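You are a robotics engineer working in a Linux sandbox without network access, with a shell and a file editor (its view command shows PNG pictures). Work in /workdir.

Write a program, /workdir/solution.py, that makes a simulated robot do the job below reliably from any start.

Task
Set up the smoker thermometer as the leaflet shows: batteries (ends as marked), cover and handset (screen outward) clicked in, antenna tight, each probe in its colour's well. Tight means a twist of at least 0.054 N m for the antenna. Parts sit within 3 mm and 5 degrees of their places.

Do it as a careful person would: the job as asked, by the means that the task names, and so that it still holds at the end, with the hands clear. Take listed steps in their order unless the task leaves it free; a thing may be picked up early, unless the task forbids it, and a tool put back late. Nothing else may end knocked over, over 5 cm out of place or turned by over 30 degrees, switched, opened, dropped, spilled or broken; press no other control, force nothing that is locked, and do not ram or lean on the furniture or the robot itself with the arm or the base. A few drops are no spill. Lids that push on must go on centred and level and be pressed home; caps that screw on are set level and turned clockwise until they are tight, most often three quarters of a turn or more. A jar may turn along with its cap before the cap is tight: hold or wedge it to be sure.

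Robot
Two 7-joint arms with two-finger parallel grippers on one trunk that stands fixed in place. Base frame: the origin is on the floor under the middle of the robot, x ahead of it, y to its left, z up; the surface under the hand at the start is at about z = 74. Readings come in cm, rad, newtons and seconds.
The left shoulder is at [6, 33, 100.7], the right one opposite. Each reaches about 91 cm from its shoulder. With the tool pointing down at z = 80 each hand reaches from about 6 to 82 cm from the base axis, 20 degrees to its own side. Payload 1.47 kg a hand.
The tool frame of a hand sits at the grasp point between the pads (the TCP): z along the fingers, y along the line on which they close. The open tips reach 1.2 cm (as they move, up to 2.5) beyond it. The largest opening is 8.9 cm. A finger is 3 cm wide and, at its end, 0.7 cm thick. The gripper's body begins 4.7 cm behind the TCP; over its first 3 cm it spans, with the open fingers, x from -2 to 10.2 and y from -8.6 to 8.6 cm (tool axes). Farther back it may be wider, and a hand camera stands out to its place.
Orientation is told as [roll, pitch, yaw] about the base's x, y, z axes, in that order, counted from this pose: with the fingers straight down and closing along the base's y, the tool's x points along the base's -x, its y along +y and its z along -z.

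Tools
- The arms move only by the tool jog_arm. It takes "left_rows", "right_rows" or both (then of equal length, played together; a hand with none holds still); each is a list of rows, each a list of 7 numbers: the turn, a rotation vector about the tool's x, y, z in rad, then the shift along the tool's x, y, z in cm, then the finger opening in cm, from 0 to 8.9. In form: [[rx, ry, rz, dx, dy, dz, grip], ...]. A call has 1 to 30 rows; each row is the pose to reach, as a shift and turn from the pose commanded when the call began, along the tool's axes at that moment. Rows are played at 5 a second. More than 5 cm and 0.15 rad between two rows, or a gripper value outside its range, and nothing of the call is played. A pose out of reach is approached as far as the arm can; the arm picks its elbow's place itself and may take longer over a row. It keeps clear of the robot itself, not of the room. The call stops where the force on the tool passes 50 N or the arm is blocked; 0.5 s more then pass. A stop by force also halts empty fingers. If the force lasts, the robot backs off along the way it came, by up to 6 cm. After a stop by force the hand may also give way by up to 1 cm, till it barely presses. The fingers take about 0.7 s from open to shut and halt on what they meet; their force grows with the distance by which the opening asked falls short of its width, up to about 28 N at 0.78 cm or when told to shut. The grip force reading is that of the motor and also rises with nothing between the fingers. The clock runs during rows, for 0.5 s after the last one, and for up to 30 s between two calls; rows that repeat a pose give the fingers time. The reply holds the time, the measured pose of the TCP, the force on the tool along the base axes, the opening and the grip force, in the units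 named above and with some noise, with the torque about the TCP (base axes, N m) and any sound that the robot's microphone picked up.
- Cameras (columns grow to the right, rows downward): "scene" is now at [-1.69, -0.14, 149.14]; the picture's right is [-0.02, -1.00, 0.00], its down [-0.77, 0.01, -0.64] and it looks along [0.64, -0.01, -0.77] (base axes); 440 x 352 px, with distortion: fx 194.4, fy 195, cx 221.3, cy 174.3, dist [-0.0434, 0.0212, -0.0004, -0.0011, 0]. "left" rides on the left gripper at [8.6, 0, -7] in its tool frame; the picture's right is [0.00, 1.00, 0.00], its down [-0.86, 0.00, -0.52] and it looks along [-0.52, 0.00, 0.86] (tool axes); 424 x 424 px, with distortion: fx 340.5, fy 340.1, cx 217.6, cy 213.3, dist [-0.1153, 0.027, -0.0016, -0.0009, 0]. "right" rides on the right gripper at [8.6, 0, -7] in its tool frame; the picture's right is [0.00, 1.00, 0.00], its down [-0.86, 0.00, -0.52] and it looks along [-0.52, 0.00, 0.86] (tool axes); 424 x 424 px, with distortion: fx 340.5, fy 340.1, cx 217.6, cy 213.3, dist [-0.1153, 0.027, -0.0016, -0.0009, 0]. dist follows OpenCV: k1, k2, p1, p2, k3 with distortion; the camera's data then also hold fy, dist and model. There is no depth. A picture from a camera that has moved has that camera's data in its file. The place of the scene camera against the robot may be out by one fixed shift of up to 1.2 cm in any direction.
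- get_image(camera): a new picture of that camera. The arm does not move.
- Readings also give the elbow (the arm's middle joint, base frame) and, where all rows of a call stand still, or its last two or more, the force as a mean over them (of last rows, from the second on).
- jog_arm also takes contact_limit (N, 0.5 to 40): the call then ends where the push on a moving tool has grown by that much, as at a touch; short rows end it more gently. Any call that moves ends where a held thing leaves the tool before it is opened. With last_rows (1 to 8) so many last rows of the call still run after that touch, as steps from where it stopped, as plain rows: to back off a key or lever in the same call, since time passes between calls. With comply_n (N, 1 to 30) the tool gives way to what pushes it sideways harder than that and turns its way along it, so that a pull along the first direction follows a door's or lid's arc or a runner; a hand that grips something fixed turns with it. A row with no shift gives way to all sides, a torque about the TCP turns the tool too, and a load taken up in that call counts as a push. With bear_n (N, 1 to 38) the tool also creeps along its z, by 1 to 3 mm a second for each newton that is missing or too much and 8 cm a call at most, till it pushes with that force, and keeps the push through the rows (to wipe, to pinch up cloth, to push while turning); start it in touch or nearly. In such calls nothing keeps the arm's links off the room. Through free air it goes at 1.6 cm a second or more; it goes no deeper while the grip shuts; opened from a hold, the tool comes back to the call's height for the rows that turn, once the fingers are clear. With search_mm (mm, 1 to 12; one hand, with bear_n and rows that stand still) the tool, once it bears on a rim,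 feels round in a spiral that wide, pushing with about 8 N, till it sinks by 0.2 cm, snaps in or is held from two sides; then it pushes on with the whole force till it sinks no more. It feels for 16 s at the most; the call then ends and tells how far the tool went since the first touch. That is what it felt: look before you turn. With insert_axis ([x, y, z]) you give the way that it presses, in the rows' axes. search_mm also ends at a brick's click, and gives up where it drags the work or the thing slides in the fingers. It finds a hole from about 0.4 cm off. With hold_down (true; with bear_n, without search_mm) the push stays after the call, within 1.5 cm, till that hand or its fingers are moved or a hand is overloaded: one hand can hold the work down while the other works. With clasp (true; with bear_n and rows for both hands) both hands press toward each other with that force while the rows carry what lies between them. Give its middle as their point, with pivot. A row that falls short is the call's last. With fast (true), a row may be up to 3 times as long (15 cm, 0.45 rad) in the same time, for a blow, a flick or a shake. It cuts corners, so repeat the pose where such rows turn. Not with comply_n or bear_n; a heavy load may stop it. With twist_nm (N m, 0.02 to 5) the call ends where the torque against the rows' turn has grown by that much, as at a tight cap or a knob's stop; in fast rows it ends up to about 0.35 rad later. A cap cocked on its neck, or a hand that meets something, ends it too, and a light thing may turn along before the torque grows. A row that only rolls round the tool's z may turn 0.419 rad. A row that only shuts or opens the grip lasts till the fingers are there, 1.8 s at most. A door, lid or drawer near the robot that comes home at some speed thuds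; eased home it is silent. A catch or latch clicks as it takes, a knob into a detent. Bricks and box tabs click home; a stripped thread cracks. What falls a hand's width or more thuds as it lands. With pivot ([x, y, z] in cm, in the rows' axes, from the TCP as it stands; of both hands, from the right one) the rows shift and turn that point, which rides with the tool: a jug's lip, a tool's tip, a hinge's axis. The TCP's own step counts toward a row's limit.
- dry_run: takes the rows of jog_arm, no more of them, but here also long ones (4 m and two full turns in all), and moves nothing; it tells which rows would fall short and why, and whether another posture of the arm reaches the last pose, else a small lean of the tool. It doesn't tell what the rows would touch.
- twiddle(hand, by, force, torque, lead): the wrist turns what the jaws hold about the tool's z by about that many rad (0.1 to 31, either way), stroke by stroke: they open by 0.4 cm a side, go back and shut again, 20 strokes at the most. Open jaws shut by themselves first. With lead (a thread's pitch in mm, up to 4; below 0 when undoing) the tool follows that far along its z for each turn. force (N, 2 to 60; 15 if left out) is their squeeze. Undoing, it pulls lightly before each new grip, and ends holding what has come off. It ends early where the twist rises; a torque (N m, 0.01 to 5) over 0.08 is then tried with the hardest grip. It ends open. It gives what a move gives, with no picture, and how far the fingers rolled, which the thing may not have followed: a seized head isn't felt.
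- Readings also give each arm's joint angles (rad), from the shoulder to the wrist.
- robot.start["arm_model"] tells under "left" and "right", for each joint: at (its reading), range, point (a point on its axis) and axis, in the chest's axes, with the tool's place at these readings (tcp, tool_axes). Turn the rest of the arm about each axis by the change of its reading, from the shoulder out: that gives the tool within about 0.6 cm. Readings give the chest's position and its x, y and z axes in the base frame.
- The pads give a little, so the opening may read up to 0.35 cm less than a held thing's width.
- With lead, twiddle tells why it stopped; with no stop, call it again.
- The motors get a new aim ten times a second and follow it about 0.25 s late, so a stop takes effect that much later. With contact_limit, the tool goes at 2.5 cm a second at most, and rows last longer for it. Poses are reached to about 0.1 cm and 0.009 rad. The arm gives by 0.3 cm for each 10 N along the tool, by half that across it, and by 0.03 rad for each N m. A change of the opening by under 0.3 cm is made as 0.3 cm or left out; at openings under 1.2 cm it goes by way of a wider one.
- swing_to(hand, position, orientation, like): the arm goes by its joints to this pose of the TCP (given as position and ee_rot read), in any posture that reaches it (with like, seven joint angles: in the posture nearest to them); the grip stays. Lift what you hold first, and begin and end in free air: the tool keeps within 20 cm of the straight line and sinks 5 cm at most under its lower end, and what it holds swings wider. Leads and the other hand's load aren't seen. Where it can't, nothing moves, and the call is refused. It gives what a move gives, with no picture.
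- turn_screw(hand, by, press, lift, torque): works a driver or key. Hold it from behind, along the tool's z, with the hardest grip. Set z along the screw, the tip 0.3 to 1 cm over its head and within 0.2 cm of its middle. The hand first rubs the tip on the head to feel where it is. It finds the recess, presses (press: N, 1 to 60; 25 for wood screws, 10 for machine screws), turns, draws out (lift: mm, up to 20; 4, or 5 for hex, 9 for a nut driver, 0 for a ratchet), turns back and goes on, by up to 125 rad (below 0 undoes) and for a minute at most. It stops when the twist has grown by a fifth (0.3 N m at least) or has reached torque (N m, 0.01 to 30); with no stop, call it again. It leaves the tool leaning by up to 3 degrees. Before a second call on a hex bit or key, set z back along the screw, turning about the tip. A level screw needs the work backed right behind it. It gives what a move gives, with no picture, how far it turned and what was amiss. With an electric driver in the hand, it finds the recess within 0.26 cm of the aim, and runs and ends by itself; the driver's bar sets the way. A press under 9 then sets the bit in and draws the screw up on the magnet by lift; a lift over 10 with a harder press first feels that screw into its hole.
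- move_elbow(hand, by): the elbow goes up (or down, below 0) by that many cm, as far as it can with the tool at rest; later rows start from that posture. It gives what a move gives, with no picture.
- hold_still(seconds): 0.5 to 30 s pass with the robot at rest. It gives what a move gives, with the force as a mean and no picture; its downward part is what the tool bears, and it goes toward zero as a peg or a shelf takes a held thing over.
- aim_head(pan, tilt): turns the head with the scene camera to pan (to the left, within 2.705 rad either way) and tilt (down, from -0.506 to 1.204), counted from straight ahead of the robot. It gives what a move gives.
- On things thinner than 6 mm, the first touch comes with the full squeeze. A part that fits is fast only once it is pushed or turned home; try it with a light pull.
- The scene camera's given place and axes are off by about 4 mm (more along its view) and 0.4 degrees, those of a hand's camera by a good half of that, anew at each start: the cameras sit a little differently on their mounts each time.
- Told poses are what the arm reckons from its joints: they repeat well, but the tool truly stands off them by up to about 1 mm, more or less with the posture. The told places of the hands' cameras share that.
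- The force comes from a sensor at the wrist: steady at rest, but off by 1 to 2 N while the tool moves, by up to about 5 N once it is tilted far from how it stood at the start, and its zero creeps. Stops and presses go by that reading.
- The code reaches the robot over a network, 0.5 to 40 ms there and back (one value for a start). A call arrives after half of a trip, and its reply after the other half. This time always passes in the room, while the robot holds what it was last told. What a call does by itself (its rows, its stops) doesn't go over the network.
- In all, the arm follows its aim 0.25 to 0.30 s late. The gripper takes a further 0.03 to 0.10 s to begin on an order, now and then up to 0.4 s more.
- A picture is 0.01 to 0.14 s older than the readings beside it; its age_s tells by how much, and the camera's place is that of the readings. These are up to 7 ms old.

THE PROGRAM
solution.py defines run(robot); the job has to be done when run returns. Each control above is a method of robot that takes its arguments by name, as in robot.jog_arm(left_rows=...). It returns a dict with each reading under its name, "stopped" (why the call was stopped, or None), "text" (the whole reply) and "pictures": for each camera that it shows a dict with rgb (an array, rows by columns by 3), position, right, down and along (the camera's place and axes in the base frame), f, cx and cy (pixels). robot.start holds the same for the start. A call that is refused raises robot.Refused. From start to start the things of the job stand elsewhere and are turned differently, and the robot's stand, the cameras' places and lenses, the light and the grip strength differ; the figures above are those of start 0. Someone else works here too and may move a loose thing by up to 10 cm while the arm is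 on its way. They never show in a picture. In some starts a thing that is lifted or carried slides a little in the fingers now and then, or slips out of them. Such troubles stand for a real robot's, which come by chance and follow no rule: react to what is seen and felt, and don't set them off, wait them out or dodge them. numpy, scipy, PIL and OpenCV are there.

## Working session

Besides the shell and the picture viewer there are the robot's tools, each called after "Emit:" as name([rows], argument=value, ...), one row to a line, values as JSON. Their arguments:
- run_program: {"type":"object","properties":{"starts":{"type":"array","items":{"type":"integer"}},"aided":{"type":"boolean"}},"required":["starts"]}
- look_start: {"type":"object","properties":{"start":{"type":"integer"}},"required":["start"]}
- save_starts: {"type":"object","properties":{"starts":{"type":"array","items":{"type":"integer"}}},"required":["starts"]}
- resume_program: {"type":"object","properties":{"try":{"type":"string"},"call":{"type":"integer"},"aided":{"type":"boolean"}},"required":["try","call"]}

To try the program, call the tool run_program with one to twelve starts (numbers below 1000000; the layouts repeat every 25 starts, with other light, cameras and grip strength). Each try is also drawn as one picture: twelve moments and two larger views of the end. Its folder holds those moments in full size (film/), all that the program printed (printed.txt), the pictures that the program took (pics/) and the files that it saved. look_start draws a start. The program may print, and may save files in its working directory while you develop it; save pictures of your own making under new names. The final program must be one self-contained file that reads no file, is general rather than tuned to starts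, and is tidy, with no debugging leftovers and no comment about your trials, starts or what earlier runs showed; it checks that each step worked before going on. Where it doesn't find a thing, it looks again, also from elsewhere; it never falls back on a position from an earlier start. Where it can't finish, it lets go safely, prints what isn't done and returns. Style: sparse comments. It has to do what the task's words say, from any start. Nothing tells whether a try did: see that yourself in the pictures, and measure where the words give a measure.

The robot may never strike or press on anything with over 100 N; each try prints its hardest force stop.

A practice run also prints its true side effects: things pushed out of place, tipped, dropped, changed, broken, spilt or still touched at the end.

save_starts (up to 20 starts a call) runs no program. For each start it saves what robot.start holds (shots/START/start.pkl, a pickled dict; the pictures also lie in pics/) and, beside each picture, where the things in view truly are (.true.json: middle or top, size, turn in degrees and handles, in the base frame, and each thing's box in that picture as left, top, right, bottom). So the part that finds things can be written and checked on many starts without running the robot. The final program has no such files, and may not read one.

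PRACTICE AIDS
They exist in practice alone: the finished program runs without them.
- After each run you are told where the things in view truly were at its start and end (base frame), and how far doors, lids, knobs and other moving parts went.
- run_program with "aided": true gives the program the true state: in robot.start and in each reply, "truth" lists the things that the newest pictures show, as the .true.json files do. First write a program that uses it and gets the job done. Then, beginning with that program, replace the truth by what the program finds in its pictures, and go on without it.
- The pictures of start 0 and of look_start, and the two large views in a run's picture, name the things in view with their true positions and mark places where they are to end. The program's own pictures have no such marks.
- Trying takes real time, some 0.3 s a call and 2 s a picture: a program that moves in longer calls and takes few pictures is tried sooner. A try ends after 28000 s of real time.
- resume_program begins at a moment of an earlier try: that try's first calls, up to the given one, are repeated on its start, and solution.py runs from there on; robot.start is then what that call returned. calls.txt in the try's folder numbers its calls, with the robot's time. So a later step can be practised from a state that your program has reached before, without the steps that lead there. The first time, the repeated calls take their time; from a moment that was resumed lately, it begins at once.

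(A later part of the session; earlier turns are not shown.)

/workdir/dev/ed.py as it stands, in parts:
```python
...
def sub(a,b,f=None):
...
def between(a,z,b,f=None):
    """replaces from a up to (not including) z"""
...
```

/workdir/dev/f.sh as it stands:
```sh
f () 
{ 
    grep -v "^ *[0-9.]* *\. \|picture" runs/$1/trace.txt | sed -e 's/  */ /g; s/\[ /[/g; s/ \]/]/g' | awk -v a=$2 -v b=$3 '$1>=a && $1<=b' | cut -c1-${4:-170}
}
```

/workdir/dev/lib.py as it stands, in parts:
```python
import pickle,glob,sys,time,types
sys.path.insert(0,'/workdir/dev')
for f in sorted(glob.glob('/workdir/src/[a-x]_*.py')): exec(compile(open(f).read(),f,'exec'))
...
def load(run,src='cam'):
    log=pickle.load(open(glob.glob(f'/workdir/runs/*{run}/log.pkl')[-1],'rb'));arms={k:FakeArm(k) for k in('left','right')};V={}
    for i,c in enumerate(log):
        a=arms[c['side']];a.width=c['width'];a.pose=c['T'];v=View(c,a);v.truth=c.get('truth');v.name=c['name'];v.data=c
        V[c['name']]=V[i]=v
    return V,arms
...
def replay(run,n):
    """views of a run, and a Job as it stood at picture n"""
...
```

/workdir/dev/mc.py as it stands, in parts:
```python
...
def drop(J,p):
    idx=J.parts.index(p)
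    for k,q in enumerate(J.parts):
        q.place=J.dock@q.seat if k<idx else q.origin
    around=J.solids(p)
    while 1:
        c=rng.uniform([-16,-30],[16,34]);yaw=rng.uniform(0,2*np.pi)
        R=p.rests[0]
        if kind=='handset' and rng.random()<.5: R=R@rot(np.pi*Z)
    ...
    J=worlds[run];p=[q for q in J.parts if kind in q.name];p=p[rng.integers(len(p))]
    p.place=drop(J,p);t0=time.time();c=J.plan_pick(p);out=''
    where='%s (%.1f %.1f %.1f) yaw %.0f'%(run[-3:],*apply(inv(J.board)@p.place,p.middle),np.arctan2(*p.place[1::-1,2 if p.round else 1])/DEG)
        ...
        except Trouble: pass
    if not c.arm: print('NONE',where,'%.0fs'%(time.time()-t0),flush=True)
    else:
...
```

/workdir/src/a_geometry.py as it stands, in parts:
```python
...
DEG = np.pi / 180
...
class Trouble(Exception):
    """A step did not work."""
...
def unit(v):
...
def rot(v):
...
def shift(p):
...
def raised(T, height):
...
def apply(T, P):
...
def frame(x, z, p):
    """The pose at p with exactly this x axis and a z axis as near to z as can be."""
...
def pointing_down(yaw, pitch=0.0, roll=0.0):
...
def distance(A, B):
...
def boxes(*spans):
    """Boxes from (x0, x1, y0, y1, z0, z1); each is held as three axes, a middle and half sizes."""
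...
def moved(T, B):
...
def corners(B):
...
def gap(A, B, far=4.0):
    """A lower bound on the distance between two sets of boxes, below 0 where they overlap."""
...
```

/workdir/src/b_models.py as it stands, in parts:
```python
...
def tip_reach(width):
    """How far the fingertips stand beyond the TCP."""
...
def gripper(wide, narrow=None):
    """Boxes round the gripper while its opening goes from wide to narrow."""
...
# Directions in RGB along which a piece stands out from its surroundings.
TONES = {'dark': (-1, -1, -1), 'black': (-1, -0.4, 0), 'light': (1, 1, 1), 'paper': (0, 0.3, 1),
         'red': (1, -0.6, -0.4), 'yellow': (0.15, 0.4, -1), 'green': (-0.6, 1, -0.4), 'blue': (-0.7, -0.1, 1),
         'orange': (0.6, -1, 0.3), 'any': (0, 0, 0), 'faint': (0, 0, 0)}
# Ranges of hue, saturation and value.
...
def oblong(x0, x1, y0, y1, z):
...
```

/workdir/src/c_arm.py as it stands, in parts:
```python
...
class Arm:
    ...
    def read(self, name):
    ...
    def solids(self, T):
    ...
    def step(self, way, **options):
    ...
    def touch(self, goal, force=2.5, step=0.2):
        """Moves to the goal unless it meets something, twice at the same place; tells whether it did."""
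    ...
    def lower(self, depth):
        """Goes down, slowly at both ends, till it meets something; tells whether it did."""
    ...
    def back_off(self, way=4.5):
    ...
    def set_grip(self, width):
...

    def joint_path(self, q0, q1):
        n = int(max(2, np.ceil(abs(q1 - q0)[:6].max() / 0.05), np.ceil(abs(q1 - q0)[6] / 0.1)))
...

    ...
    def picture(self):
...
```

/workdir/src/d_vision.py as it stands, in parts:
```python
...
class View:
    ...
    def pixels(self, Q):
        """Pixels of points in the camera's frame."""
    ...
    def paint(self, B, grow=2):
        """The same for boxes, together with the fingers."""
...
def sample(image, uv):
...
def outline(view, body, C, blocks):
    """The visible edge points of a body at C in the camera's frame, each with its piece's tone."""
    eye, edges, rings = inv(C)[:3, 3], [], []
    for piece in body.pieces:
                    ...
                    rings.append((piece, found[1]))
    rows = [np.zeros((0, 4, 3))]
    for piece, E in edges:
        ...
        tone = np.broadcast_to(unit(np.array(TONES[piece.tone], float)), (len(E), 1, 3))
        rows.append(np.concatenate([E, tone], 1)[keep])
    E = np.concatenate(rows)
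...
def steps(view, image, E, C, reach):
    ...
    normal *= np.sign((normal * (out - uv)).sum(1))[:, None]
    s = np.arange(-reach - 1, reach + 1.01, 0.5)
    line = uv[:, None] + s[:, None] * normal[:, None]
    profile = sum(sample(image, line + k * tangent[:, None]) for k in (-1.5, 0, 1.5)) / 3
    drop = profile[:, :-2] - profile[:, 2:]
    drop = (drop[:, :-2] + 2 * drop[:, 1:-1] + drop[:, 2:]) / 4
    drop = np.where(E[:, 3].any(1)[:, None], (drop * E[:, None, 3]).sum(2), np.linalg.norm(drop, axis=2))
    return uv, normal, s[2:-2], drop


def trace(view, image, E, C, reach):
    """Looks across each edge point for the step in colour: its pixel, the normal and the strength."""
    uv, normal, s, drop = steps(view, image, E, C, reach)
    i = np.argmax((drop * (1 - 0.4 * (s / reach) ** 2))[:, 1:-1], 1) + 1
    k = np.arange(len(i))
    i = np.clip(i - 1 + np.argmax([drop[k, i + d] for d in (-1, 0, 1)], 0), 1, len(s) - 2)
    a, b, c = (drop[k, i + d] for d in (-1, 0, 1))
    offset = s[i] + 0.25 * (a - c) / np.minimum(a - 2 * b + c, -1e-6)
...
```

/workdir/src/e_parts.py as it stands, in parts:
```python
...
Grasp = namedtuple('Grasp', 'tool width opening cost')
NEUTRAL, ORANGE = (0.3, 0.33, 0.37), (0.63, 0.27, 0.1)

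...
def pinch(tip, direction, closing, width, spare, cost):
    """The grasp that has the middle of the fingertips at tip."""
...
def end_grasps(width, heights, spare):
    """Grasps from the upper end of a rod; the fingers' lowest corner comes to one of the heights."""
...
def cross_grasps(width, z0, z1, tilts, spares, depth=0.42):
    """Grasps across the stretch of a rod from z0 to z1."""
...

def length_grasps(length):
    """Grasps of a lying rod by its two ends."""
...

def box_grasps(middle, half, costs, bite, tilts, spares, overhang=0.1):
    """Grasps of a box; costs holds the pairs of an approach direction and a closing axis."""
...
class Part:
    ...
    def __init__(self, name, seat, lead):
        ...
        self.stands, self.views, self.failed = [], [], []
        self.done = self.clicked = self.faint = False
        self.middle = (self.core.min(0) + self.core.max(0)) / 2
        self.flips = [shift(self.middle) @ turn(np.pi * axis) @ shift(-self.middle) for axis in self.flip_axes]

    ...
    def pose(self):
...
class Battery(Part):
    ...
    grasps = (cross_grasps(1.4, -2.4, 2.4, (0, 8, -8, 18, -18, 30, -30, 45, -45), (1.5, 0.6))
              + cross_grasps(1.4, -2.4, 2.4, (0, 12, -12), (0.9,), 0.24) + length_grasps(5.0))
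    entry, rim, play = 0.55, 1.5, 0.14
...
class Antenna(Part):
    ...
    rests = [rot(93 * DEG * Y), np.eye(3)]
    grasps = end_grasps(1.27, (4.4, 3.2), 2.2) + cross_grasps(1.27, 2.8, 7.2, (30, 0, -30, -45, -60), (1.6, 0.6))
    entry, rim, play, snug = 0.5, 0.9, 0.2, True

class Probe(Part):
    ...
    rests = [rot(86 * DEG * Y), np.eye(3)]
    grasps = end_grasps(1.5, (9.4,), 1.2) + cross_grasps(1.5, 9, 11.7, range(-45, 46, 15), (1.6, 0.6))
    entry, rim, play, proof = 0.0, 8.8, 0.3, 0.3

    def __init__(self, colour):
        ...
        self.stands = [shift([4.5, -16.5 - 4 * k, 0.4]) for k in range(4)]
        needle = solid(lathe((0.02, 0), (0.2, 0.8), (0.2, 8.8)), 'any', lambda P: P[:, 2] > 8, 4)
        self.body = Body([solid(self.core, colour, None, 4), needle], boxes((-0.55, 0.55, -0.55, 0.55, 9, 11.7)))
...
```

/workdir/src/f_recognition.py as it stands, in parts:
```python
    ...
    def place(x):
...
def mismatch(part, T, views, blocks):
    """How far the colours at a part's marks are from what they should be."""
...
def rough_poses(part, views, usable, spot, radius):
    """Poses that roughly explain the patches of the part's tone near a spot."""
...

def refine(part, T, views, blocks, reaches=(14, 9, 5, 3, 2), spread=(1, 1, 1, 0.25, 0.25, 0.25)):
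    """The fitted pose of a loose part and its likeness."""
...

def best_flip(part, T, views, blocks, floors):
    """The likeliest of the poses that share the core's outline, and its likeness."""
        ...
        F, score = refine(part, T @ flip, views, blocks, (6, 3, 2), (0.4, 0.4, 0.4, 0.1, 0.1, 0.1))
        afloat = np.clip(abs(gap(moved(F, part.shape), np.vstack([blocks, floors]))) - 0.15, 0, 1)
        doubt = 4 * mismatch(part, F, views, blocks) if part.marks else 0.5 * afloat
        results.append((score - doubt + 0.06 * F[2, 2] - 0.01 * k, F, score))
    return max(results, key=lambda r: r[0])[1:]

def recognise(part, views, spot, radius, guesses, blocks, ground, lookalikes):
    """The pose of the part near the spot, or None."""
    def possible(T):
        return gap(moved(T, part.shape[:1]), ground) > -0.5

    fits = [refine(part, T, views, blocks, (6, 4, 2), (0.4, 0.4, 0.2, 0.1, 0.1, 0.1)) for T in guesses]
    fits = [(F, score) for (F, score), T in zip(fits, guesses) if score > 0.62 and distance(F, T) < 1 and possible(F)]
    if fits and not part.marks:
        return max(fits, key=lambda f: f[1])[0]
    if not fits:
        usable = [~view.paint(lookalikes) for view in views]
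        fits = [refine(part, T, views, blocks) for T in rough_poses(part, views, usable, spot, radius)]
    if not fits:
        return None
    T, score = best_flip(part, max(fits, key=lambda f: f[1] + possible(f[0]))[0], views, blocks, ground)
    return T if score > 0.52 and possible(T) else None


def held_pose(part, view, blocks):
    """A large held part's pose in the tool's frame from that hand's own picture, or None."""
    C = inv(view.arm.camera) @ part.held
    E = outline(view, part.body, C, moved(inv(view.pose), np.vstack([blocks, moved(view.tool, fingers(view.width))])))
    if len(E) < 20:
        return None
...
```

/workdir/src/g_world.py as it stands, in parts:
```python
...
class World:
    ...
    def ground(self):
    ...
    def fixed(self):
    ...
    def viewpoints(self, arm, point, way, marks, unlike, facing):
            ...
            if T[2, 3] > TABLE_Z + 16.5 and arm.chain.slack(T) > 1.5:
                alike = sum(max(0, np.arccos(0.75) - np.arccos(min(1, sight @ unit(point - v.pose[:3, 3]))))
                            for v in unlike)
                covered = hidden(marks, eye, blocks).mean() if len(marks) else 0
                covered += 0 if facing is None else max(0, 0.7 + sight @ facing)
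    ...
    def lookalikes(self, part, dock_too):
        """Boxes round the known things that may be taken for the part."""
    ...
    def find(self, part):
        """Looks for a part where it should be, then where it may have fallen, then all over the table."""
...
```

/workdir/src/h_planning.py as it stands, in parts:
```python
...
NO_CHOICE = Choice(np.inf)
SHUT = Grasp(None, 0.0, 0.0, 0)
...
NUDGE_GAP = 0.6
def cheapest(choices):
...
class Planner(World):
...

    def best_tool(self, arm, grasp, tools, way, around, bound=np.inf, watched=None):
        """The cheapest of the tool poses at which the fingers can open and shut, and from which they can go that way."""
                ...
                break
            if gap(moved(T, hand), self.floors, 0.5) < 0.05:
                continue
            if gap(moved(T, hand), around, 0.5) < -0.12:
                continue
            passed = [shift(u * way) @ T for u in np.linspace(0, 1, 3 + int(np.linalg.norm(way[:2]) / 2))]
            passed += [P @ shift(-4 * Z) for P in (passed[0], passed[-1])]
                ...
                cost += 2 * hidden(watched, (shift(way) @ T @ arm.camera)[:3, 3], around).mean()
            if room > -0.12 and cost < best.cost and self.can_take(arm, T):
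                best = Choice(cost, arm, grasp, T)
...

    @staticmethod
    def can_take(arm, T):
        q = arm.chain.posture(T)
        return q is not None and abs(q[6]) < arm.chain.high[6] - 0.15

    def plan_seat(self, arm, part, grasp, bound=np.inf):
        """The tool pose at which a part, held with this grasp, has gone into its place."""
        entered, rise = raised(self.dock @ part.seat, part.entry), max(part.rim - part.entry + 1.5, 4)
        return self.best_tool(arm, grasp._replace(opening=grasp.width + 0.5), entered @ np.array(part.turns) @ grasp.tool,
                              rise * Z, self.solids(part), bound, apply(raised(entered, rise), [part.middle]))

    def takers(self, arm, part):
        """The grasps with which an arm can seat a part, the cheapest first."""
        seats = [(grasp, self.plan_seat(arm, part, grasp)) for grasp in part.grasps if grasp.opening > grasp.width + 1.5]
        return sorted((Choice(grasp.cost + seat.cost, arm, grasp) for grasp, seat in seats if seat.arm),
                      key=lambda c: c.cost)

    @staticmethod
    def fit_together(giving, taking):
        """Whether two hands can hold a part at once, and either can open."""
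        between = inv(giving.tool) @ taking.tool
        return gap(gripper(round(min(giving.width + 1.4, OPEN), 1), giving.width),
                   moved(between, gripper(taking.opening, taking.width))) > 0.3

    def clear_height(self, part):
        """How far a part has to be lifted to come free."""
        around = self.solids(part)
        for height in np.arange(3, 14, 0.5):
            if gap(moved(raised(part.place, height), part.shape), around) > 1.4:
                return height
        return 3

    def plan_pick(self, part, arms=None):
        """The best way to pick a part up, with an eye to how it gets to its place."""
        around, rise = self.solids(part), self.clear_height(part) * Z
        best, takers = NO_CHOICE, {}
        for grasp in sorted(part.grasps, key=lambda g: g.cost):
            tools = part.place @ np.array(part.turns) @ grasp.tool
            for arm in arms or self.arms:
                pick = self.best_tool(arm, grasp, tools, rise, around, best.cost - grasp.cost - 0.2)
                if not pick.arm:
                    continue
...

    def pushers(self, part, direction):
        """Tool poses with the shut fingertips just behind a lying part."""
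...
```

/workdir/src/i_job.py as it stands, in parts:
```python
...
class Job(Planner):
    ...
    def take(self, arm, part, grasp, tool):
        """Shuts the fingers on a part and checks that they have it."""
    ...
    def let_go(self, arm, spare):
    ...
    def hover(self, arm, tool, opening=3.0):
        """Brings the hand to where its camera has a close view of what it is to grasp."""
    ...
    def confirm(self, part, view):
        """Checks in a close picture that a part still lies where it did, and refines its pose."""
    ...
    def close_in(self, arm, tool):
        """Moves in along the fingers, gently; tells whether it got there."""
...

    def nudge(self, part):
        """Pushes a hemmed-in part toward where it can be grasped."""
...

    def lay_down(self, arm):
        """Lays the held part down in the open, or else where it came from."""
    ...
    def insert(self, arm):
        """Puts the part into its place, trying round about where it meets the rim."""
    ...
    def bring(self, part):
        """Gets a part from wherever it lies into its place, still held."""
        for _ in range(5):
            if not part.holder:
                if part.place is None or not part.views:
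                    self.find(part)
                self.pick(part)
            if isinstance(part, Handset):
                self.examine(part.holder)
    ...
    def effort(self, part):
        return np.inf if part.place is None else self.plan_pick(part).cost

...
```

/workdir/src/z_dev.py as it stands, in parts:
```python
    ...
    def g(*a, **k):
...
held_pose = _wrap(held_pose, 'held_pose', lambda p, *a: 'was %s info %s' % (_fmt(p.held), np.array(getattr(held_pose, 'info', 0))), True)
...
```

View /workdir/v/a.png

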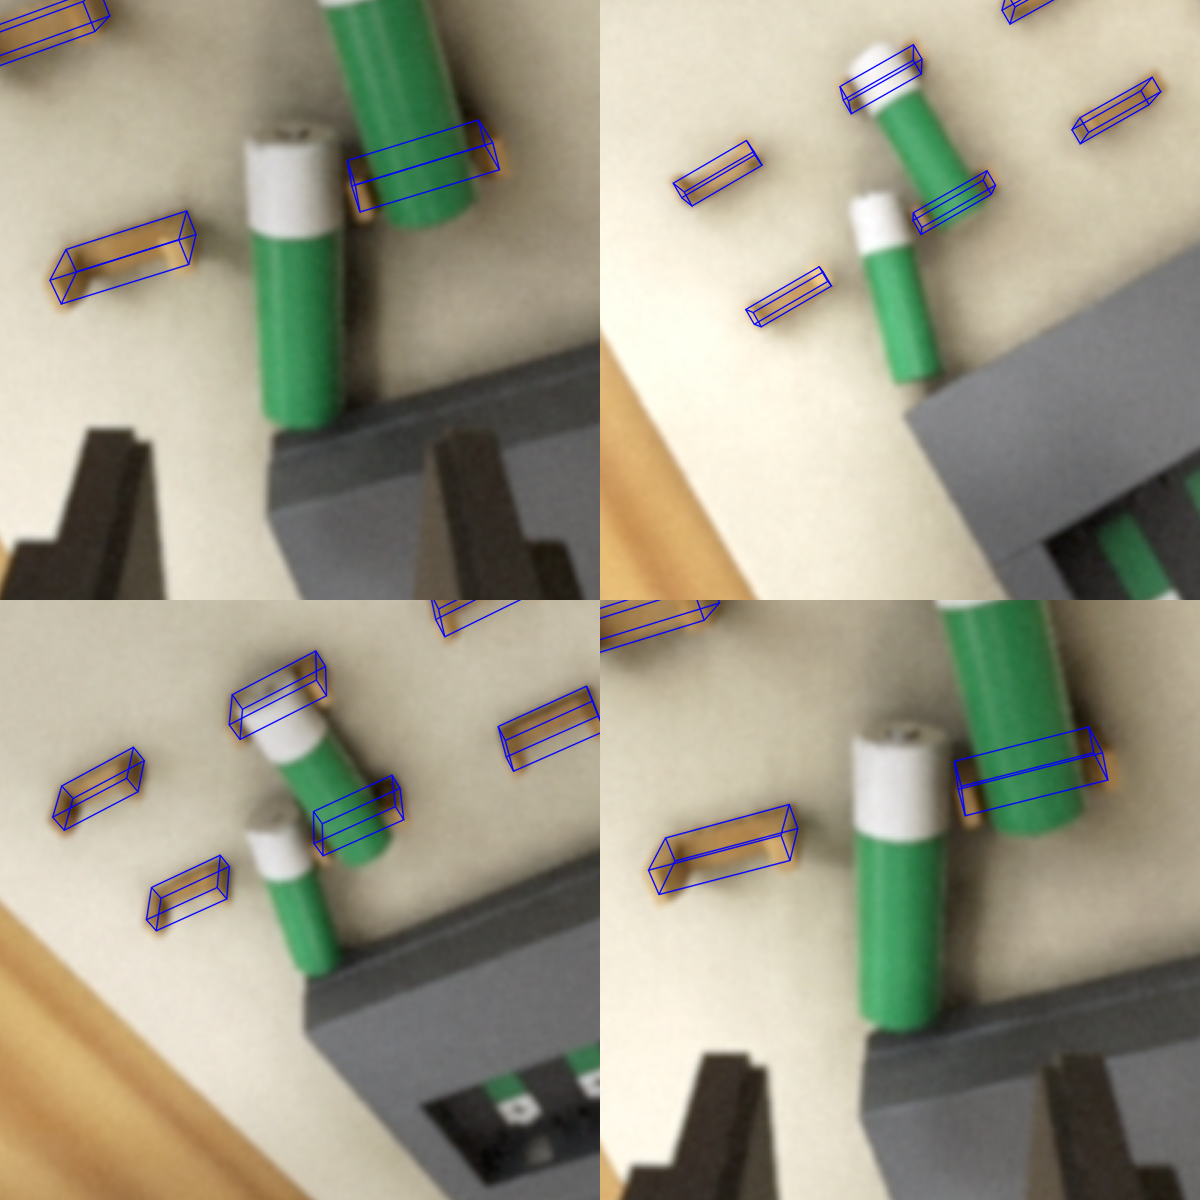

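```bash
cd /workdir && . dev/f.sh; f 037_start218 594 642 150 | grep -v "^ [0-9.]* >inspect" | head -24; echo; f 037_start220 392 414 150| grep -v "^ [0-9.]* >inspect" | head -20; echo; f 037_start221 338 375 150| grep -v "^ [0-9.]* >inspect" | head -30; for r in 218 220 221; do grep picture runs/037_start$r/trace.txt | tail -2; done
```

```text
 594.5 >install red probe
 594.5 >find red probe
 600.1 <inspect False None
 600.1 <inspect False None
 600.1 <inspect False None
 600.1 <inspect False None
 600.1 <inspect False None
 600.1 <inspect_dock False None
 619.6 <inspect False None
 631.8 <inspect True T([63.03 -3.04 77.46] x[-0.23 0.02 -0.97] z[0.97 -0.08 -0.23])
 631.8 <find None T([63.03 -3.04 77.46] x[-0.23 0.02 -0.97] z[0.97 -0.08 -0.23])
 631.8 >bring red probe
 631.8 >pick red probe
 631.8 <plan_pick Choice(18.1 right T([73.21 -5.06 77.17] x[0.98 -0.21 -0.] z[0.1 0.48 -0.87]) open 2.1) 
 631.8 >hover right T([73.21 -5.06 77.17] x[0.98 -0.21 -0.] z[0.1 0.48 -0.87]) 3.00
 640.5 >confirm red probe view83
 640.5 <confirm None T([62.96 -3.03 77.42] x[-0.23 0.02 -0.97] z[0.97 -0.08 -0.23])
 640.5 <plan_pick Choice(inf None None open None) 
 640.5 >nudge red probe
 640.5 !plan_nudge Trouble('no way to grasp the red probe')
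 640.5 !nudge Trouble('no way to grasp the red probe')
 640.5 !pick Trouble('no way to grasp the red probe')
 640.5 !bring Trouble('no way to grasp the red probe')
 640.5 !install Trouble('no way to grasp the red probe')

 392.4 >install antenna
 392.4 >find antenna
 397.1 <inspect False None
 402.7 <inspect_dock True T([69.72 21.12 76.38] x[-0.01 0.19 -0.98] z[-0.05 0.98 0.19])
 402.7 <find None T([69.72 21.12 76.38] x[-0.01 0.19 -0.98] z[-0.05 0.98 0.19])
 402.7 >bring antenna
 402.7 >pick antenna
 402.7 <plan_pick Choice(7.1 left T([69.46 25.98 79.87] x[-0.05 0.94 -0.32] z[0.02 -0.32 -0.95]) open 2.9) 
 402.7 >hover left T([69.46 25.98 79.87] x[-0.05 0.94 -0.32] z[0.02 -0.32 -0.95]) 3.00
 408.5 >confirm antenna view61
 408.5 !confirm Trouble('the antenna is not where it was')
 408.5 !pick Trouble('the antenna is not where it was')
 408.5 !bring Trouble('the antenna is not where it was')
 408.5 !install Trouble('the antenna is not where it was')
 408.5 >recover antenna the antenna is not where it was
 408.5 >install antenna
 408.5 >find antenna
 413.5 <inspect True T([69.74 22.07 76.29] x[-0. -0.08 -1.] z[0. 1. -0.08])
 413.5 <find None T([69.74 22.07 76.29] x[-0. -0.08 -1.] z[0. 1. -0.08])
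 413.5 >bring antenna

 338.3 >install antenna
 338.3 >find antenna
 342.5 <inspect False None
 347.9 <inspect_dock False None
 352.6 <inspect True T([79.02 24.48 75.21] x[0.01 0.05 -1.] z[-0.1 -0.99 -0.05])
 352.6 <find None T([79.02 24.48 75.21] x[0.01 0.05 -1.] z[-0.1 -0.99 -0.05])
 352.6 >bring antenna
 352.6 >pick antenna
 352.6 <plan_pick Choice(inf None None open None) 
 352.6 >nudge antenna
 352.6 <plan_pick Choice(inf None None open None) 
 352.6 <plan_pick Choice(11.9 left T([78.03 23.22 77.35] x[-0.08 0.86 0.51] z[0.35 0.5 -0.79]) open 1.9) 
 352.6 <plan_nudge [Choice(1.7 left T([77.18 14.64 77.32] x[-0.59 0.77 -0.24] z[0.34 -0.04 -0.94]) open 0.0),[0.38 3.58 0.]] 
 352.6 >hover left T([77.18 14.64 77.32] x[-0.59 0.77 -0.24] z[0.34 -0.04 -0.94])
 357.5 >confirm antenna view52
 357.5 <confirm None T([79.14 24.35 74.9] x[0. 0. -1.] z[-0.12 -0.99 -0.])
 358.8 >close_in left T([77.24 14.52 77.19] x[-0.59 0.77 -0.24] z[0.34 -0.04 -0.94])
 363.6 <close_in True 
 368.7 >find antenna
 373.5 <inspect True T([79.8 18.33 74.91] x[0. -0.05 -1.] z[-0.05 1. -0.05])
 373.5 <find None T([79.8 18.33 74.91] x[0. -0.05 -1.] z[-0.05 1. -0.05])
 373.5 <plan_pick Choice(inf None None open None) 
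 373.5 >nudge antenna
 373.5 !plan_nudge Trouble('no way to grasp the antenna')
 373.5 !nudge Trouble('no way to grasp the antenna')
 373.5 !pick Trouble('no way to grasp the antenna')
 373.5 !bring Trouble('no way to grasp the antenna')
 373.5 !install Trouble('no way to grasp the antenna')
 373.5 >recover antenna no way to grasp the antenna
 373.5 >install antenna
 688.3    picture 94 right
 691.8    picture 95 right
 452.2    picture 72 left
 453.9    picture 73 left
 404.2    picture 65 left
 406.6    picture 66 left
```

```bash
cd /workdir && rm -f v/a.png; python dev/ml.py 3 1 037_start218:83,94 037_start220:61,72 037_start221:52,65
```

```text
(no output)
```

View /workdir/v/a.png

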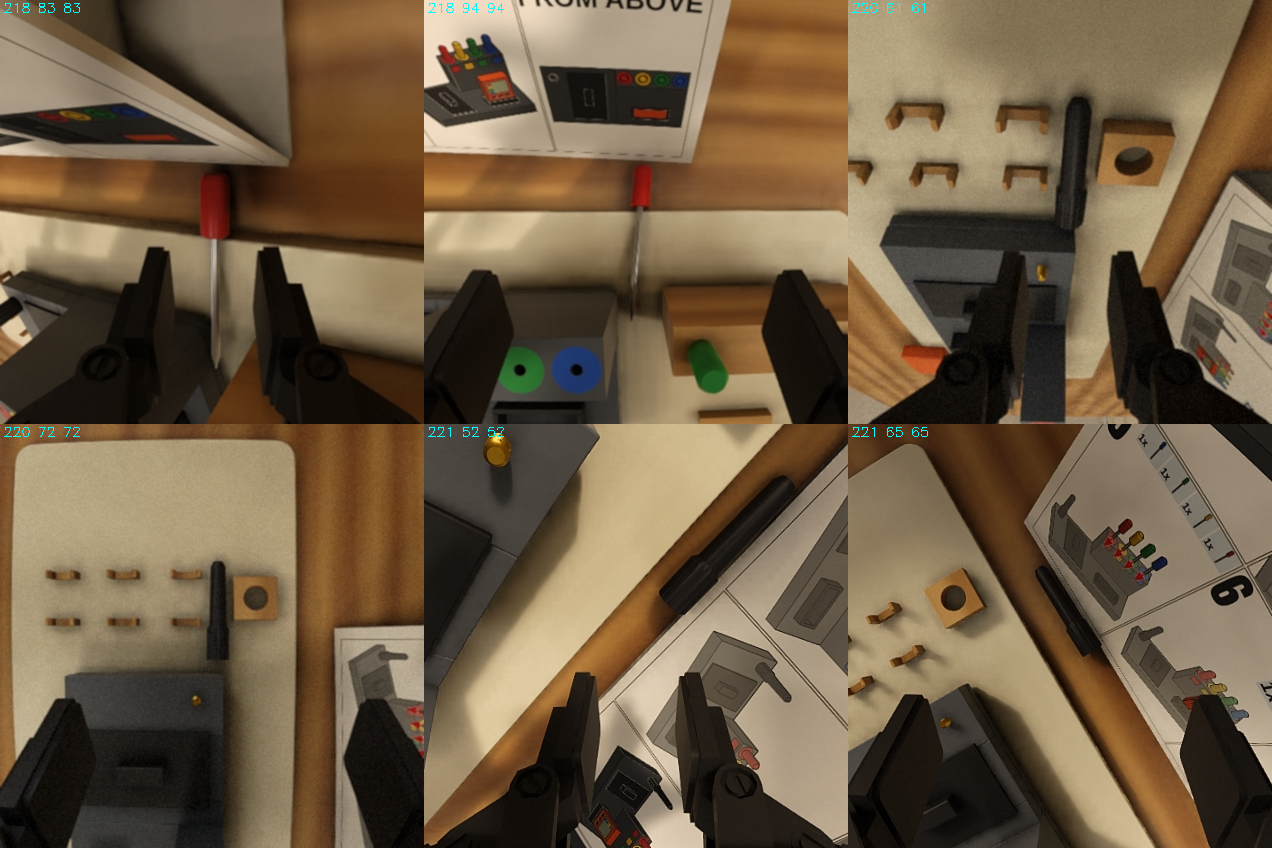

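```bash
cd /workdir && PYTHONPATH=dev python - <<'E'
from ed import *
sub("""'orange': (0.6, -1, 0.3), 'any': (0, 0, 0), 'faint': (0, 0, 0)}""","""'orange': (0.6, -1, 0.3), 'any': (0, 0, 0), 'faint': (0, 0, 0), 'needle': (0, 0, 0)}""")
sub("""TONES = {'dark': (-1, -1, -1), 'black': (-1, -0.4, 0), 'light'""","""TONES = {'dark': (-1, -1, -1), 'light'""")
sub("""(0.2, 0.8), (0.2, 8.8)), 'any',""","""(0.2, 0.8), (0.2, 8.8)), 'needle',""")
sub('''    """The visible edge points of a body at C in the camera's frame, each with its piece's tone."""''',
'''    """The visible edge points of a body at C in the camera's frame.

    Each comes with its tangent, the way outward, its tone and, on a needle, the point across from it."""''')
sub("rows = [np.zeros((0, 4, 3))]","rows = [np.zeros((0, 5, 3))]")
sub("""        rows.append(np.concatenate([E, tone], 1)[keep])""","""        twin = E[:, :1] * [-1, -1, 1] if piece.tone == 'needle' else E[:, :1]
        rows.append(np.concatenate([E, tone, twin], 1)[keep])""")
between("    s = np.arange(-reach - 1, reach + 1.01, 0.5)","def trace(",'''    s = np.arange(-reach - 1, reach + 1.01, 0.5)

    def across(points):
        line = points[:, None] + s[:, None] * normal[:, None]
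        profile = sum(sample(image, line + k * tangent[:, None]) for k in (-1.5, 0, 1.5)) / 3
        drop = profile[:, :-2] - profile[:, 2:]
        drop = (drop[:, :-2] + 2 * drop[:, 1:-1] + drop[:, 2:]) / 4
        return np.where(E[:, 3].any(1)[:, None], (drop * E[:, None, 3]).sum(2), np.linalg.norm(drop, axis=2))

    drop, paired = across(uv), (E[:, 4] != E[:, 0]).any(1)
    if paired.any():
        drop[paired] = np.sqrt(drop[paired] * across(view.pixels(apply(C, E[:, 4])))[paired])
    return uv, normal, s[2:-2], drop


''')
between("def recognise(","def held_pose(",'''def recognise(part, views, spot, radius, guesses, blocks, ground, lookalikes):
    """The pose of the part near the spot, or None."""
    def possible(T):
        return min(gap(moved(T, part.shape[:1]), ground), gap(moved(T, part.shape), ground[:2])) > -0.5

    fits = [refine(part, T, views, blocks, (6, 4, 2), (0.4, 0.4, 0.2, 0.1, 0.1, 0.1)) for T in guesses]
    fits = [(F, score) for (F, score), T in zip(fits, guesses) if score > 0.62 and distance(F, T) < 1 and possible(F)]
    if fits and not part.marks:
        return max(fits, key=lambda f: f[1])[0]
    if not fits:
        usable = [~view.paint(lookalikes) for view in views]
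        fits = [refine(part, T @ flip, views, blocks, (14, 9, 5, 3, 2), spread)
                for T in rough_poses(part, views, usable, spot, radius)
                for flip in part.flips[:1 if part.marks else None]
                for spread in ((1, 1, 1, 0.25, 0.25, 0.25), (1, 1, 0.02, 0.002, 0.002, 0.25))]
        fits = [(F, score - 0.2 * afloat(part, F, blocks, ground)) for F, score in fits if possible(F)]
    if not fits:
        return None
    T, score = best_flip(part, max(fits, key=lambda f: f[1])[0], views, blocks, ground)
    return T if score > 0.52 and possible(T) else None


''')
sub('''def best_flip(part''','''def afloat(part, T, blocks, floors):
    """From 0 to 1: how far a pose is from resting on something."""
    return np.clip(abs(gap(moved(T, part.shape), np.vstack([blocks, floors]))) - 0.15, 0, 1)


def best_flip(part''')
sub('''        afloat = np.clip(abs(gap(moved(F, part.shape), np.vstack([blocks, floors]))) - 0.15, 0, 1)
        doubt = 4 * mismatch(part, F, views, blocks) if part.marks else 0.5 * afloat
''','''        doubt = 4 * mismatch(part, F, views, blocks) if part.marks else 0.5 * afloat(part, F, blocks, floors)
''')
sub("def refine(part, T, views, blocks, reaches=(14, 9, 5, 3, 2), spread=(1, 1, 1, 0.25, 0.25, 0.25)):","def refine(part, T, views, blocks, reaches, spread):")
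sub('''                alike = sum(max(0, np.arccos(0.75) - np.arccos(min(1, sight @ unit(point - v.pose[:3, 3]))))
                            for v in unlike)
''','''                apart = np.arccos([min(1, sight @ unit(point - v.pose[:3, 3])) for v in unlike])
                alike = np.interp(apart, (0, 0.25, 0.72), (1.5, 0.47, 0)).sum()
''')
E
cat > /tmp/t.py <<'E'
import sys;sys.path.insert(0,'/workdir/dev')
from lib import *
import re
# every logged inspection of a probe / antenna in run 037, against truth
for run in sorted(glob.glob('/workdir/runs/037*')):
    name=run.split('/')[-1];log=pickle.load(open(run+'/log.pkl','rb'))
for run,ns,spot in (('037_start203',(89,90),(44.02,4.47,76)),('037_start203',(81,82),(59.3,-11.7,76)),('037_start208',(62,63),(74.62,-3.22,76)),('037_start208',(61,63),(74.62,-3.22,76)),('037_start218',(94,95),(73,-3.8,76))):
    V,J=replay(run,ns[1]);p=[q for q in J.parts if q.name=='red probe'][0];p.place=None
    views=[V[n] for n in ns];spot=np.array(spot);t0=time.time()
    T=recognise(p,views,spot,4,[],J.solids(p),J.ground,J.lookalikes(p,False))
    print([ (t['centre'],t.get('yaw')) for t in views[0].truth if 'red' in t['name']],None if T is None else (apply(T,(0,0,6.05)),T[:3,2],refine(p,T,views,J.solids(p),(2,),[.1]*6)[1]),'%.1f'%(time.time()-t0))
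E
python /tmp/t.py
```

```text
[([44.0, 9.0, 74.7], 1.0)] (array([43.947,  8.91 , 74.481]), array([ 0.014, -0.998,  0.065]), np.float64(0.8888888888888888)) 0.8
[([63.7, -10.6, 75.9], -76.0)] (array([ 63.629, -10.811,  76.258]), array([-0.97 , -0.242, -0.011]), np.float64(0.9714285714285714)) 0.8
[([73.4, 0.9, 74.7], -161.0)] (array([73.308,  0.929, 74.906]), array([ 0.336, -0.942, -0.013]), np.float64(0.8650793650793651)) 0.8
[([73.4, 0.9, 74.7], -161.0)] (array([73.358,  0.823, 74.962]), array([ 0.34 , -0.94 , -0.039]), np.float64(0.9099099099099099)) 0.8
[([68.8, -3.5, 76.0], -130.0)] (array([68.886, -3.44 , 76.016]), array([ 0.97 , -0.08 , -0.228]), np.float64(0.8679245283018868)) 0.8
```

```bash
cd /workdir && PYTHONPATH=dev python - <<'E'
from ed import *
sub("""    grasps = end_grasps(1.27, (4.4, 3.2), 2.2) + cross_grasps(1.27, 2.8, 7.2, (30, 0, -30, -45, -60), (1.6, 0.6))
""","""    grasps = end_grasps(1.27, (4.4, 3.2), 2.2) + cross_grasps(1.27, 2.8, 7.2, range(-60, 46, 15), (1.6, 0.6))
    grasps = [g for g in grasps if gap(moved(g.tool, gripper(g.width)), boxes((-0.9, 0.9, -0.9, 0.9, 0, 2.5))) > 0]
    grasps += cross_grasps(1.8, 0.2, 2.2, range(-45, 46, 15), (1.6, 0.6), 0.25) + length_grasps(7.8, 3.9, (0.9,))
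""")
between("def length_grasps(","def box_grasps(",'''def length_grasps(length, middle, spares):
    """Grasps of a lying rod by its two ends."""
    return [pinch(np.array([-depth, offset, middle]), -X, side * Z, length, spare,
                  4 + abs(offset) + (spare < 1.5) - 5 * depth)
            for depth, offset, side, spare in product((0.45, 0.3, 0.15), (0, 0.5, -0.5, 1, -1), (1, -1), spares)]


''')
sub("length_grasps(5.0))","length_grasps(5.0, 0, (1.6, 0.8)))")
sub("""    grasps = end_grasps(1.5, (9.4,), 1.2) + cross_grasps(1.5, 9, 11.7, range(-45, 46, 15), (1.6, 0.6))
""","""    grasps = (end_grasps(1.5, (9.4,), 1.2) + cross_grasps(1.5, 9, 11.7, range(-45, 46, 15), (1.6, 0.6))
              + cross_grasps(1.5, 9, 11.7, range(-45, 46, 15), (0.7,), 0.2))
""")
sub("""        self.done = self.clicked = self.faint = False
""","""        self.done = self.clicked = self.faint = False
        self.margin = GRAZE
""")
sub("""NEUTRAL, ORANGE =""","""GRAZE = -0.12
NEUTRAL, ORANGE =""")
sub("def best_tool(self, arm, grasp, tools, way, around, bound=np.inf, watched=None):","def best_tool(self, arm, grasp, tools, way, around, bound=np.inf, watched=None, margin=GRAZE):")
sub("""            if gap(moved(T, hand), self.floors, 0.5) < 0.05:
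                continue
            if gap(moved(T, hand), around, 0.5) < -0.12:
                continue
""","""            if gap(moved(T, hand), self.floors, 0.5) < 0.05 or gap(moved(T, hand), around, 0.5) < margin:
                continue
""")
sub("if room > -0.12 and cost","if room > margin and cost")
between("    def plan_pick(","                if not pick.arm:",'''    def plan_pick(self, part, margin, near=None):
        """The best way to pick a part up, with an eye to how it gets to its place; near is an earlier choice."""
        around, rise = self.solids(part), self.clear_height(part) * Z
        best, takers = NO_CHOICE, {}
        for grasp in sorted(part.grasps, key=lambda g: g.cost):
            tools = part.place @ np.array(part.turns) @ grasp.tool
            if near:
                tools = tools[(abs(tools - near.tool) <= (0.25, 0.25, 0.25, 1.3)).all((1, 2))]
            for arm in [near.arm] if near else self.arms:
                pick = self.best_tool(arm, grasp, tools, rise, around, best.cost - grasp.cost - 0.2, margin=margin)
''')
between("    def pushers(","\n\n# ---",None,'h_') if 0 else None
between("    def pushers(",None,'''    @staticmethod
    def fingertips(point, along, lead):
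        """Tool poses that have the shut fingertips down at the point, with the edge that is foremost along lead."""
        across, tips, tools = np.cross(Z, along), np.array(oblong(-1.5, 1.5, -0.7, 0.7, tip_reach(0))), []
        for yaw, pitch, roll in product(range(0, 360, 15), range(-45, 46, 15), range(-30, 31, 10)):
            R = rot(roll * DEG * along) @ rot(-pitch * DEG * across) @ pointing_down(
                np.arctan2(along[1], along[0]) + yaw * DEG)
            Q = tips @ R.T
            front = Q[Q @ lead > (Q @ lead).max() - 0.3]
            breadth = np.ptp(front @ across)
            if breadth > 1.2 if lead[2] else front[:, 2].mean() - Q[:, 2].min() < 0.8 or pitch > 0:
                tools += [pose(R, point + aside * across - np.r_[front.mean(0)[:2], Q[:, 2].min()])
                          for aside in (0, 0.5, -0.5) + (1, -1, 1.3, -1.3) * int(breadth > 2.5)]
        return np.array(tools)

    def nudges(self, part):
        """Groups of a direction and the tool poses for it: pushes from behind, and last drags from on top."""
        P = apply(part.place, corners(part.shape)).reshape(-1, 3)
        own = [unit(a * [1, 1, 0]) for a in part.place[:3, [2] if part.round else [0, 1, 2]].T if abs(a[2]) < 0.3]
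        others = [a for a in self.board[:3, :2].T if all(abs(a @ b) < 0.99 for b in own)]
        for axes in (own, others):
            pushes = []
            for direction in axes + [-a for a in axes]:
                rear = P[P @ direction < (P @ direction).min() + 1.5].mean(0)
                behind = rear + direction * (((P - rear) @ direction).min() - NUDGE_GAP)
                pushes.append((direction, self.fingertips(np.r_[behind[:2], P[:, 2].min() + 0.3], direction, direction)))
            yield False, pushes
        if own:
            top = np.r_[apply(part.place, part.middle)[:2], P[:, 2].max()]
            tools = np.vstack([self.fingertips(top + k * own[0], own[0], -Z) for k in (0, 1.2, -1.2)])
            yield True, [(sense * axis, tools) for axis in own + others for sense in (1, -1)]

    def plan_nudge(self, part):
        """A move along the surface that takes a hemmed-in part toward where it can be grasped."""
        start, around = part.place, self.solids(part)
        for dragging, open_ways in self.nudges(part):
            for length in (1.5, 3, 5, 8, 11, 15, 20):
                for direction, tools in open_ways[:]:
                    rolls = dragging and part.round and abs(direction @ start[:3, 2]) < 0.8
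                    way = (3 if rolls else length + NUDGE_GAP) * direction
                    swept = [moved(shift(u * direction) @ start, part.shape) for u in np.arange(length + 0.6)]
                    plan = NO_CHOICE
                    if gap(np.vstack(swept), np.vstack([around, self.floors])) > -0.3:
                        plan = cheapest(self.best_tool(arm, SHUT, tools, way, around) for arm in self.arms)
                    if not plan.arm:
                        open_ways = [w for w in open_ways if w[0] is not direction]
                        continue
                    part.place = shift(length * direction) @ start
                    helps, part.place = self.plan_pick(part, max(part.margin, 0.1)).arm, start
                    if helps:
                        return plan, way, dragging
        return None
''')
between("    def nudge(self, part):","    def lay_down(",'''    def nudge(self, part, plan, way, dragging):
        """Pushes or drags a hemmed-in part toward where it can be grasped."""
        arm, before = plan.arm, apply(part.place, part.middle)
        self.hover(arm, plan.tool)
        self.confirm(part, arm.picture())
        arm.set_grip(0.0)
        if self.close_in(arm, shift(apply(part.place, part.middle) - before) @ plan.tool):
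            start = arm.aim
            if dragging:
                arm.drag(way)
            else:
                arm.touch(shift(way) @ start, 5, 0.3)
            part.place = shift((arm.aim - start)[:3, 3] * [1, 1, 0] - NUDGE_GAP * unit(way)) @ part.place
            arm.step(0.6 * Z if dragging else -0.4 * unit(way))
        arm.back_off()
        self.views = []
        self.find(part)

    def lift(self, part, plan):
        arm, rise = plan.arm, self.clear_height(part)
        arm.set_grip(plan.grasp.opening)
        if not self.close_in(arm, plan.tool):
            arm.back_off()
            part.margin += 0.15
            raise Trouble(f'the fingers met something on the way to the {part.name}')
        self.take(arm, part, plan.grasp, plan.tool)
        part.source, part.margin = (part.place, rise), GRAZE
        if arm.touch(raised(arm.aim, rise), 14, 0.5):
            self.let_go(arm, 0.6)
            raise Trouble(f'the {part.name} is caught')

    def pick(self, part):
        """Hovers over the part and takes it with the grasp that a close picture bears out."""
        for _ in range(8):
            plan = self.plan_pick(part, part.margin)
            if not plan.arm:
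                nudge = self.plan_nudge(part)
                if nudge:
                    self.nudge(part, *nudge)
                elif part.margin == GRAZE:
                    break
                part.margin = GRAZE
                continue
            try:
                self.hover(plan.arm, plan.tool, max(plan.grasp.opening, 3.0))
                self.confirm(part, plan.arm.picture())
                close = self.plan_pick(part, part.margin, plan)
                if close.cost < plan.cost + 4:
                    return self.lift(part, close)
            finally:
                if not part.holder:
                    part.failed.append(plan.tool)
        raise Trouble(f'no way to grasp the {part.name}')

''')
sub("self.plan_pick(part).cost","self.plan_pick(part, part.margin).cost")
sub('''    def joint_path(self''','''    def drag(self, way):
        """Bears lightly on what lies under the fingertips and draws it along."""
        self.lower(1.2)
        self.line(shift(way) @ self.aim, step=0.3, bear_n=4)
        self.aim = self.pose

    def joint_path(self''')
E
cat dev/t12.py; sed -i 's/J.plan_pick(p)/J.plan_pick(p,GRAZE)/g' dev/t12.py dev/mc.py; grep -n "plan_pick\|plan_nudge" dev/t12.py dev/mc.py
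```

```text
from lib import *
# offline planning on the true layouts
class Rb: pass
def world(run):
    V,arms,th=ready(run);r=Rb();r.start=pickle.load(open('/workdir/shots/%d/start.pkl'%(int(run[-3:])%25),'rb'));J=Job(r);J.dock=J.board=true_dock(V)
    for a in J.arms: a.aim=a.home
    lt=[t for t in th if 'leaflet' in t['name']][0];J.leaflet=moved(pose(rot((lt['yaw']+90)*DEG*Z),[*lt['centre'][:2],74]),LEAFLET)
    B=[];P={}
    for t in th:
        c=np.array(t['centre']);n=t['name'];Rz=rot(t['yaw']*DEG*Z)
        if n=='battery':
            p=Battery(n,frame(-Z,-Y,(SLOTS[len(B)],BAY_Y,1.9)),c);p.place=pose(Rz@rot(90*DEG*Y),c);B.append(p)
        elif n=='battery cover': p=Cover('cover',shift([0,BAY_Y,2.9]),c);p.place=pose(Rz@rot(90*DEG*Z),c-.3*Z)
        elif n=='antenna': p=Antenna(n,shift(STUD),c);p.place=shift(c-3.9*Z)
        elif n=='handset': p=Handset(n,shift(POCKET+3.9*Z),c);p.place=pose(Rz@rot(90*DEG*Z)@rot((-90 if t['tilt']>45 else 0)*DEG*Y),c)
        elif 'probe' in n: p=Probe(n.split()[0]);p.place=shift(c-6*Z)
        else: continue
        if n in('battery','battery cover','handset'):
            vs=[v for k,v in V.items() if isinstance(k,str) and np.linalg.norm(v.pose[:3,3]-c)<45 and v.sees(c[None]+.9*Z,J.fixed()).all()];p.place=refine(p,p.place,vs,J.fixed())[0]
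        P[p.name]=p
    J.parts=B+[P[n] for n in ['cover','antenna']+[c+' probe' for c in WELLS]+['handset']]
    return J
if __name__=='__main__':
  for run in [r for r in RUNS if len(sys.argv)<2 or r[-3:] in sys.argv[1]]:
    J=world(run);out=[];t0=time.time()
    for p in J.parts:
        c=J.plan_pick(p)
        if not c.arm:
            try:
                n,way=J.plan_nudge(p);out.append('%s:NUDGE %s %.0f lean %d way %s'%(p.name[:3],n.arm.side,n.cost,lean(n.tool)/DEG,way.round(1)));p.place=shift(way-.6*unit(way))@p.place;c=J.plan_pick(p)
            except Trouble: pass
        if not c.arm: out.append(p.name[:3]+':NONE')
        else:
            s=J.plan_seat(c.arm,p,c.grasp);out.append('%s:%s%.0f/%d>%s'%(p.name[:3],c.arm.side[0],c.cost,lean(c.tool)/DEG+.5,'%d'%(lean(s.tool)/DEG+.5) if s.arm else 'X'))
        p.place=J.dock@p.seat
    print(run[-3:],' '.join(out),'%.0fs'%(time.time()-t0))
dev/t12.py:27:        c=J.plan_pick(p,GRAZE)
dev/t12.py:30:                n,way=J.plan_nudge(p);out.append('%s:NUDGE %s %.0f lean %d way %s'%(p.name[:3],n.arm.side,n.cost,lean(n.tool)/DEG,way.round(1)));p.place=shift(way-.6*unit(way))@p.place;c=J.plan_pick(p,GRAZE)
dev/mc.py:29:    p.place=drop(J,p);t0=time.time();c=J.plan_pick(p,GRAZE);out=''
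dev/mc.py:33:            r=J.plan_nudge(p);way=r[1];out='nudge %.0f way %s '%(r[0].cost,way.round(1));p.place=shift(way-.6*unit(way))@p.place;c=J.plan_pick(p,GRAZE)
```

```bash
cd /workdir && python - <<'E'
s=open('dev/t12.py').read()
s=s.replace("refine(p,p.place,vs,J.fixed())[0]","refine(p,p.place,vs,J.fixed(),(14,9,5,3,2),(1,1,1,.25,.25,.25))[0]")
s=s.replace("n,way=J.plan_nudge(p);","n,way,dr=J.plan_nudge(p);").replace("except Trouble: pass","except TypeError: pass")
open('dev/t12.py','w').write(s)
s=open('dev/mc.py').read()
a=s.index("        try:\n            r=J.plan_nudge");b=s.index("    if not c.arm: print('NONE'")
s=s[:a]+'''        for _ in range(5):
            r=J.plan_nudge(p)
            if not r: break
            way=r[1];out+='%s %.0f way %s '%('DRAG' if r[2] else 'nudge',r[0].cost,way.round(1));p.place=shift(way/2 if r[2] and abs(np.linalg.norm(way)-3)<.01 else way-.6*unit(way))@p.place;c=J.plan_pick(p,GRAZE)
            if c.arm: break
'''+s[b:]
s=s.replace("c=rng.uniform([-16,-30],[16,34])","c=rng.uniform([-16,-30],[16,34]) if 'back' not in sys.argv else rng.uniform([2,-30],[18,4]) if kind=='probe' else rng.uniform([2,2],[18,28])")
open('dev/mc.py','w').write(s)
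E
cd dev; (python t12.py > /tmp/t12.txt 2>&1 &) ; timeout 550 python mc.py probe 30 1 back; cat /tmp/t12.txt
```

```text
NONE 111 (8.5 -11.3 0.8) yaw 10 21s
ok   121 (10.6 -18.8 0.8) yaw -76 DRAG 3 way [3. 0. 0.]  r 17 lean 42 > 45  19s
ok   103 (6.5 -13.5 0.8) yaw -7 nudge 3 way [ 5.6 -0.7  0. ]  r 22 lean 20 > X rest 5s
ok   118 (13.6 -11.6 -0.4) yaw 100 nudge 3 way [ -0.  -20.6  -0. ]  r 16 lean 4 > X rest 16s
ok   118 (16.7 -28.7 -0.4) yaw -170  r 16 lean 11 > X rest 0s
NONE 121 (10.2 -12.6 0.8) yaw -89 8s
ok   102 (15.4 -20.4 -0.4) yaw 77  r 17 lean 11 > X rest 1s
ok   117 (15.2 -24.4 -0.4) yaw 135  r 16 lean 4 > X rest 1s
ok   118 (17.9 -21.7 -0.4) yaw 92  r 18 lean 21 > X rest 0s
NONE 107 (14.4 -3.1 -0.4) yaw -87 11s
ok   117 (2.3 -13.2 0.8) yaw -10 nudge 2 way [ 8.5 -1.5  0. ]  r 17 lean 4 > X rest 9s
ok   119 (16.5 -29.4 -0.4) yaw 109  r 17 lean 15 > X rest 1s
ok   110 (14.2 -29.1 -0.4) yaw 161  r 16 lean 4 > X rest 0s
ok   111 (15.4 -28.1 -0.4) yaw 139 nudge 4 way [ 1.6 -1.4 -0. ]  r 20 lean 11 > X rest 2s
ok   124 (15.0 -14.1 -0.4) yaw 98 nudge 4 way [ 0.8 -5.5 -0. ]  r 19 lean 11 > X rest 5s
ok   117 (15.9 -28.3 -0.4) yaw -115  r 10 lean 42 > 45  1s
ok   112 (14.2 -5.9 -0.4) yaw -100  r 15 lean 41 > 45  0s
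ok   118 (7.9 -18.9 0.8) yaw -102 nudge 5 way [ -0.  -15.6  -0. ]  r 8 lean 62 > 24  25s
ok   111 (13.7 -25.6 -0.4) yaw 118 DRAG 1 way [-0.  -2.1 -0. ]  r 20 lean 11 > X rest 4s
ok   116 (13.4 -7.0 -0.4) yaw -101 DRAG 4 way [ 2.2 11.4 -0. ]  l 21 lean 20 > X rest 27s
ok   121 (14.6 -12.9 -0.4) yaw 81 nudge 5 way [-0.  -5.6 -0. ]  r 22 lean 49 > X rest 8s
NONE 117 (7.6 -16.9 0.8) yaw 85 25s
ok   124 (14.3 2.3 -0.4) yaw 81 DRAG 5 way [ -0.  -20.6  -0. ]  r 18 lean 19 > X rest 30s
ok   104 (9.0 -2.6 0.8) yaw 84 DRAG 1 way [0.2 2.1 0. ]  l 10 lean 42 > 45  12s
ok   124 (15.2 -3.6 -0.4) yaw 88 DRAG 4 way [ -0.5 -11.6  -0. ]  r 21 lean 50 > X rest 13s
ok   120 (13.7 -15.4 -0.4) yaw 100 nudge 4 way [ -0.  -15.6  -0. ]  r 20 lean 15 > X rest 11s
NONE 102 (8.3 -5.8 0.8) yaw -88 5s
ok   118 (16.8 -28.5 -0.4) yaw -65  r 17 lean 15 > X rest 1s
ok   104 (15.7 -19.5 -0.4) yaw 125  r 17 lean 15 > X rest 1s
ok   122 (17.3 -23.4 -0.4) yaw 114  r 17 lean 15 > X rest 1s
```

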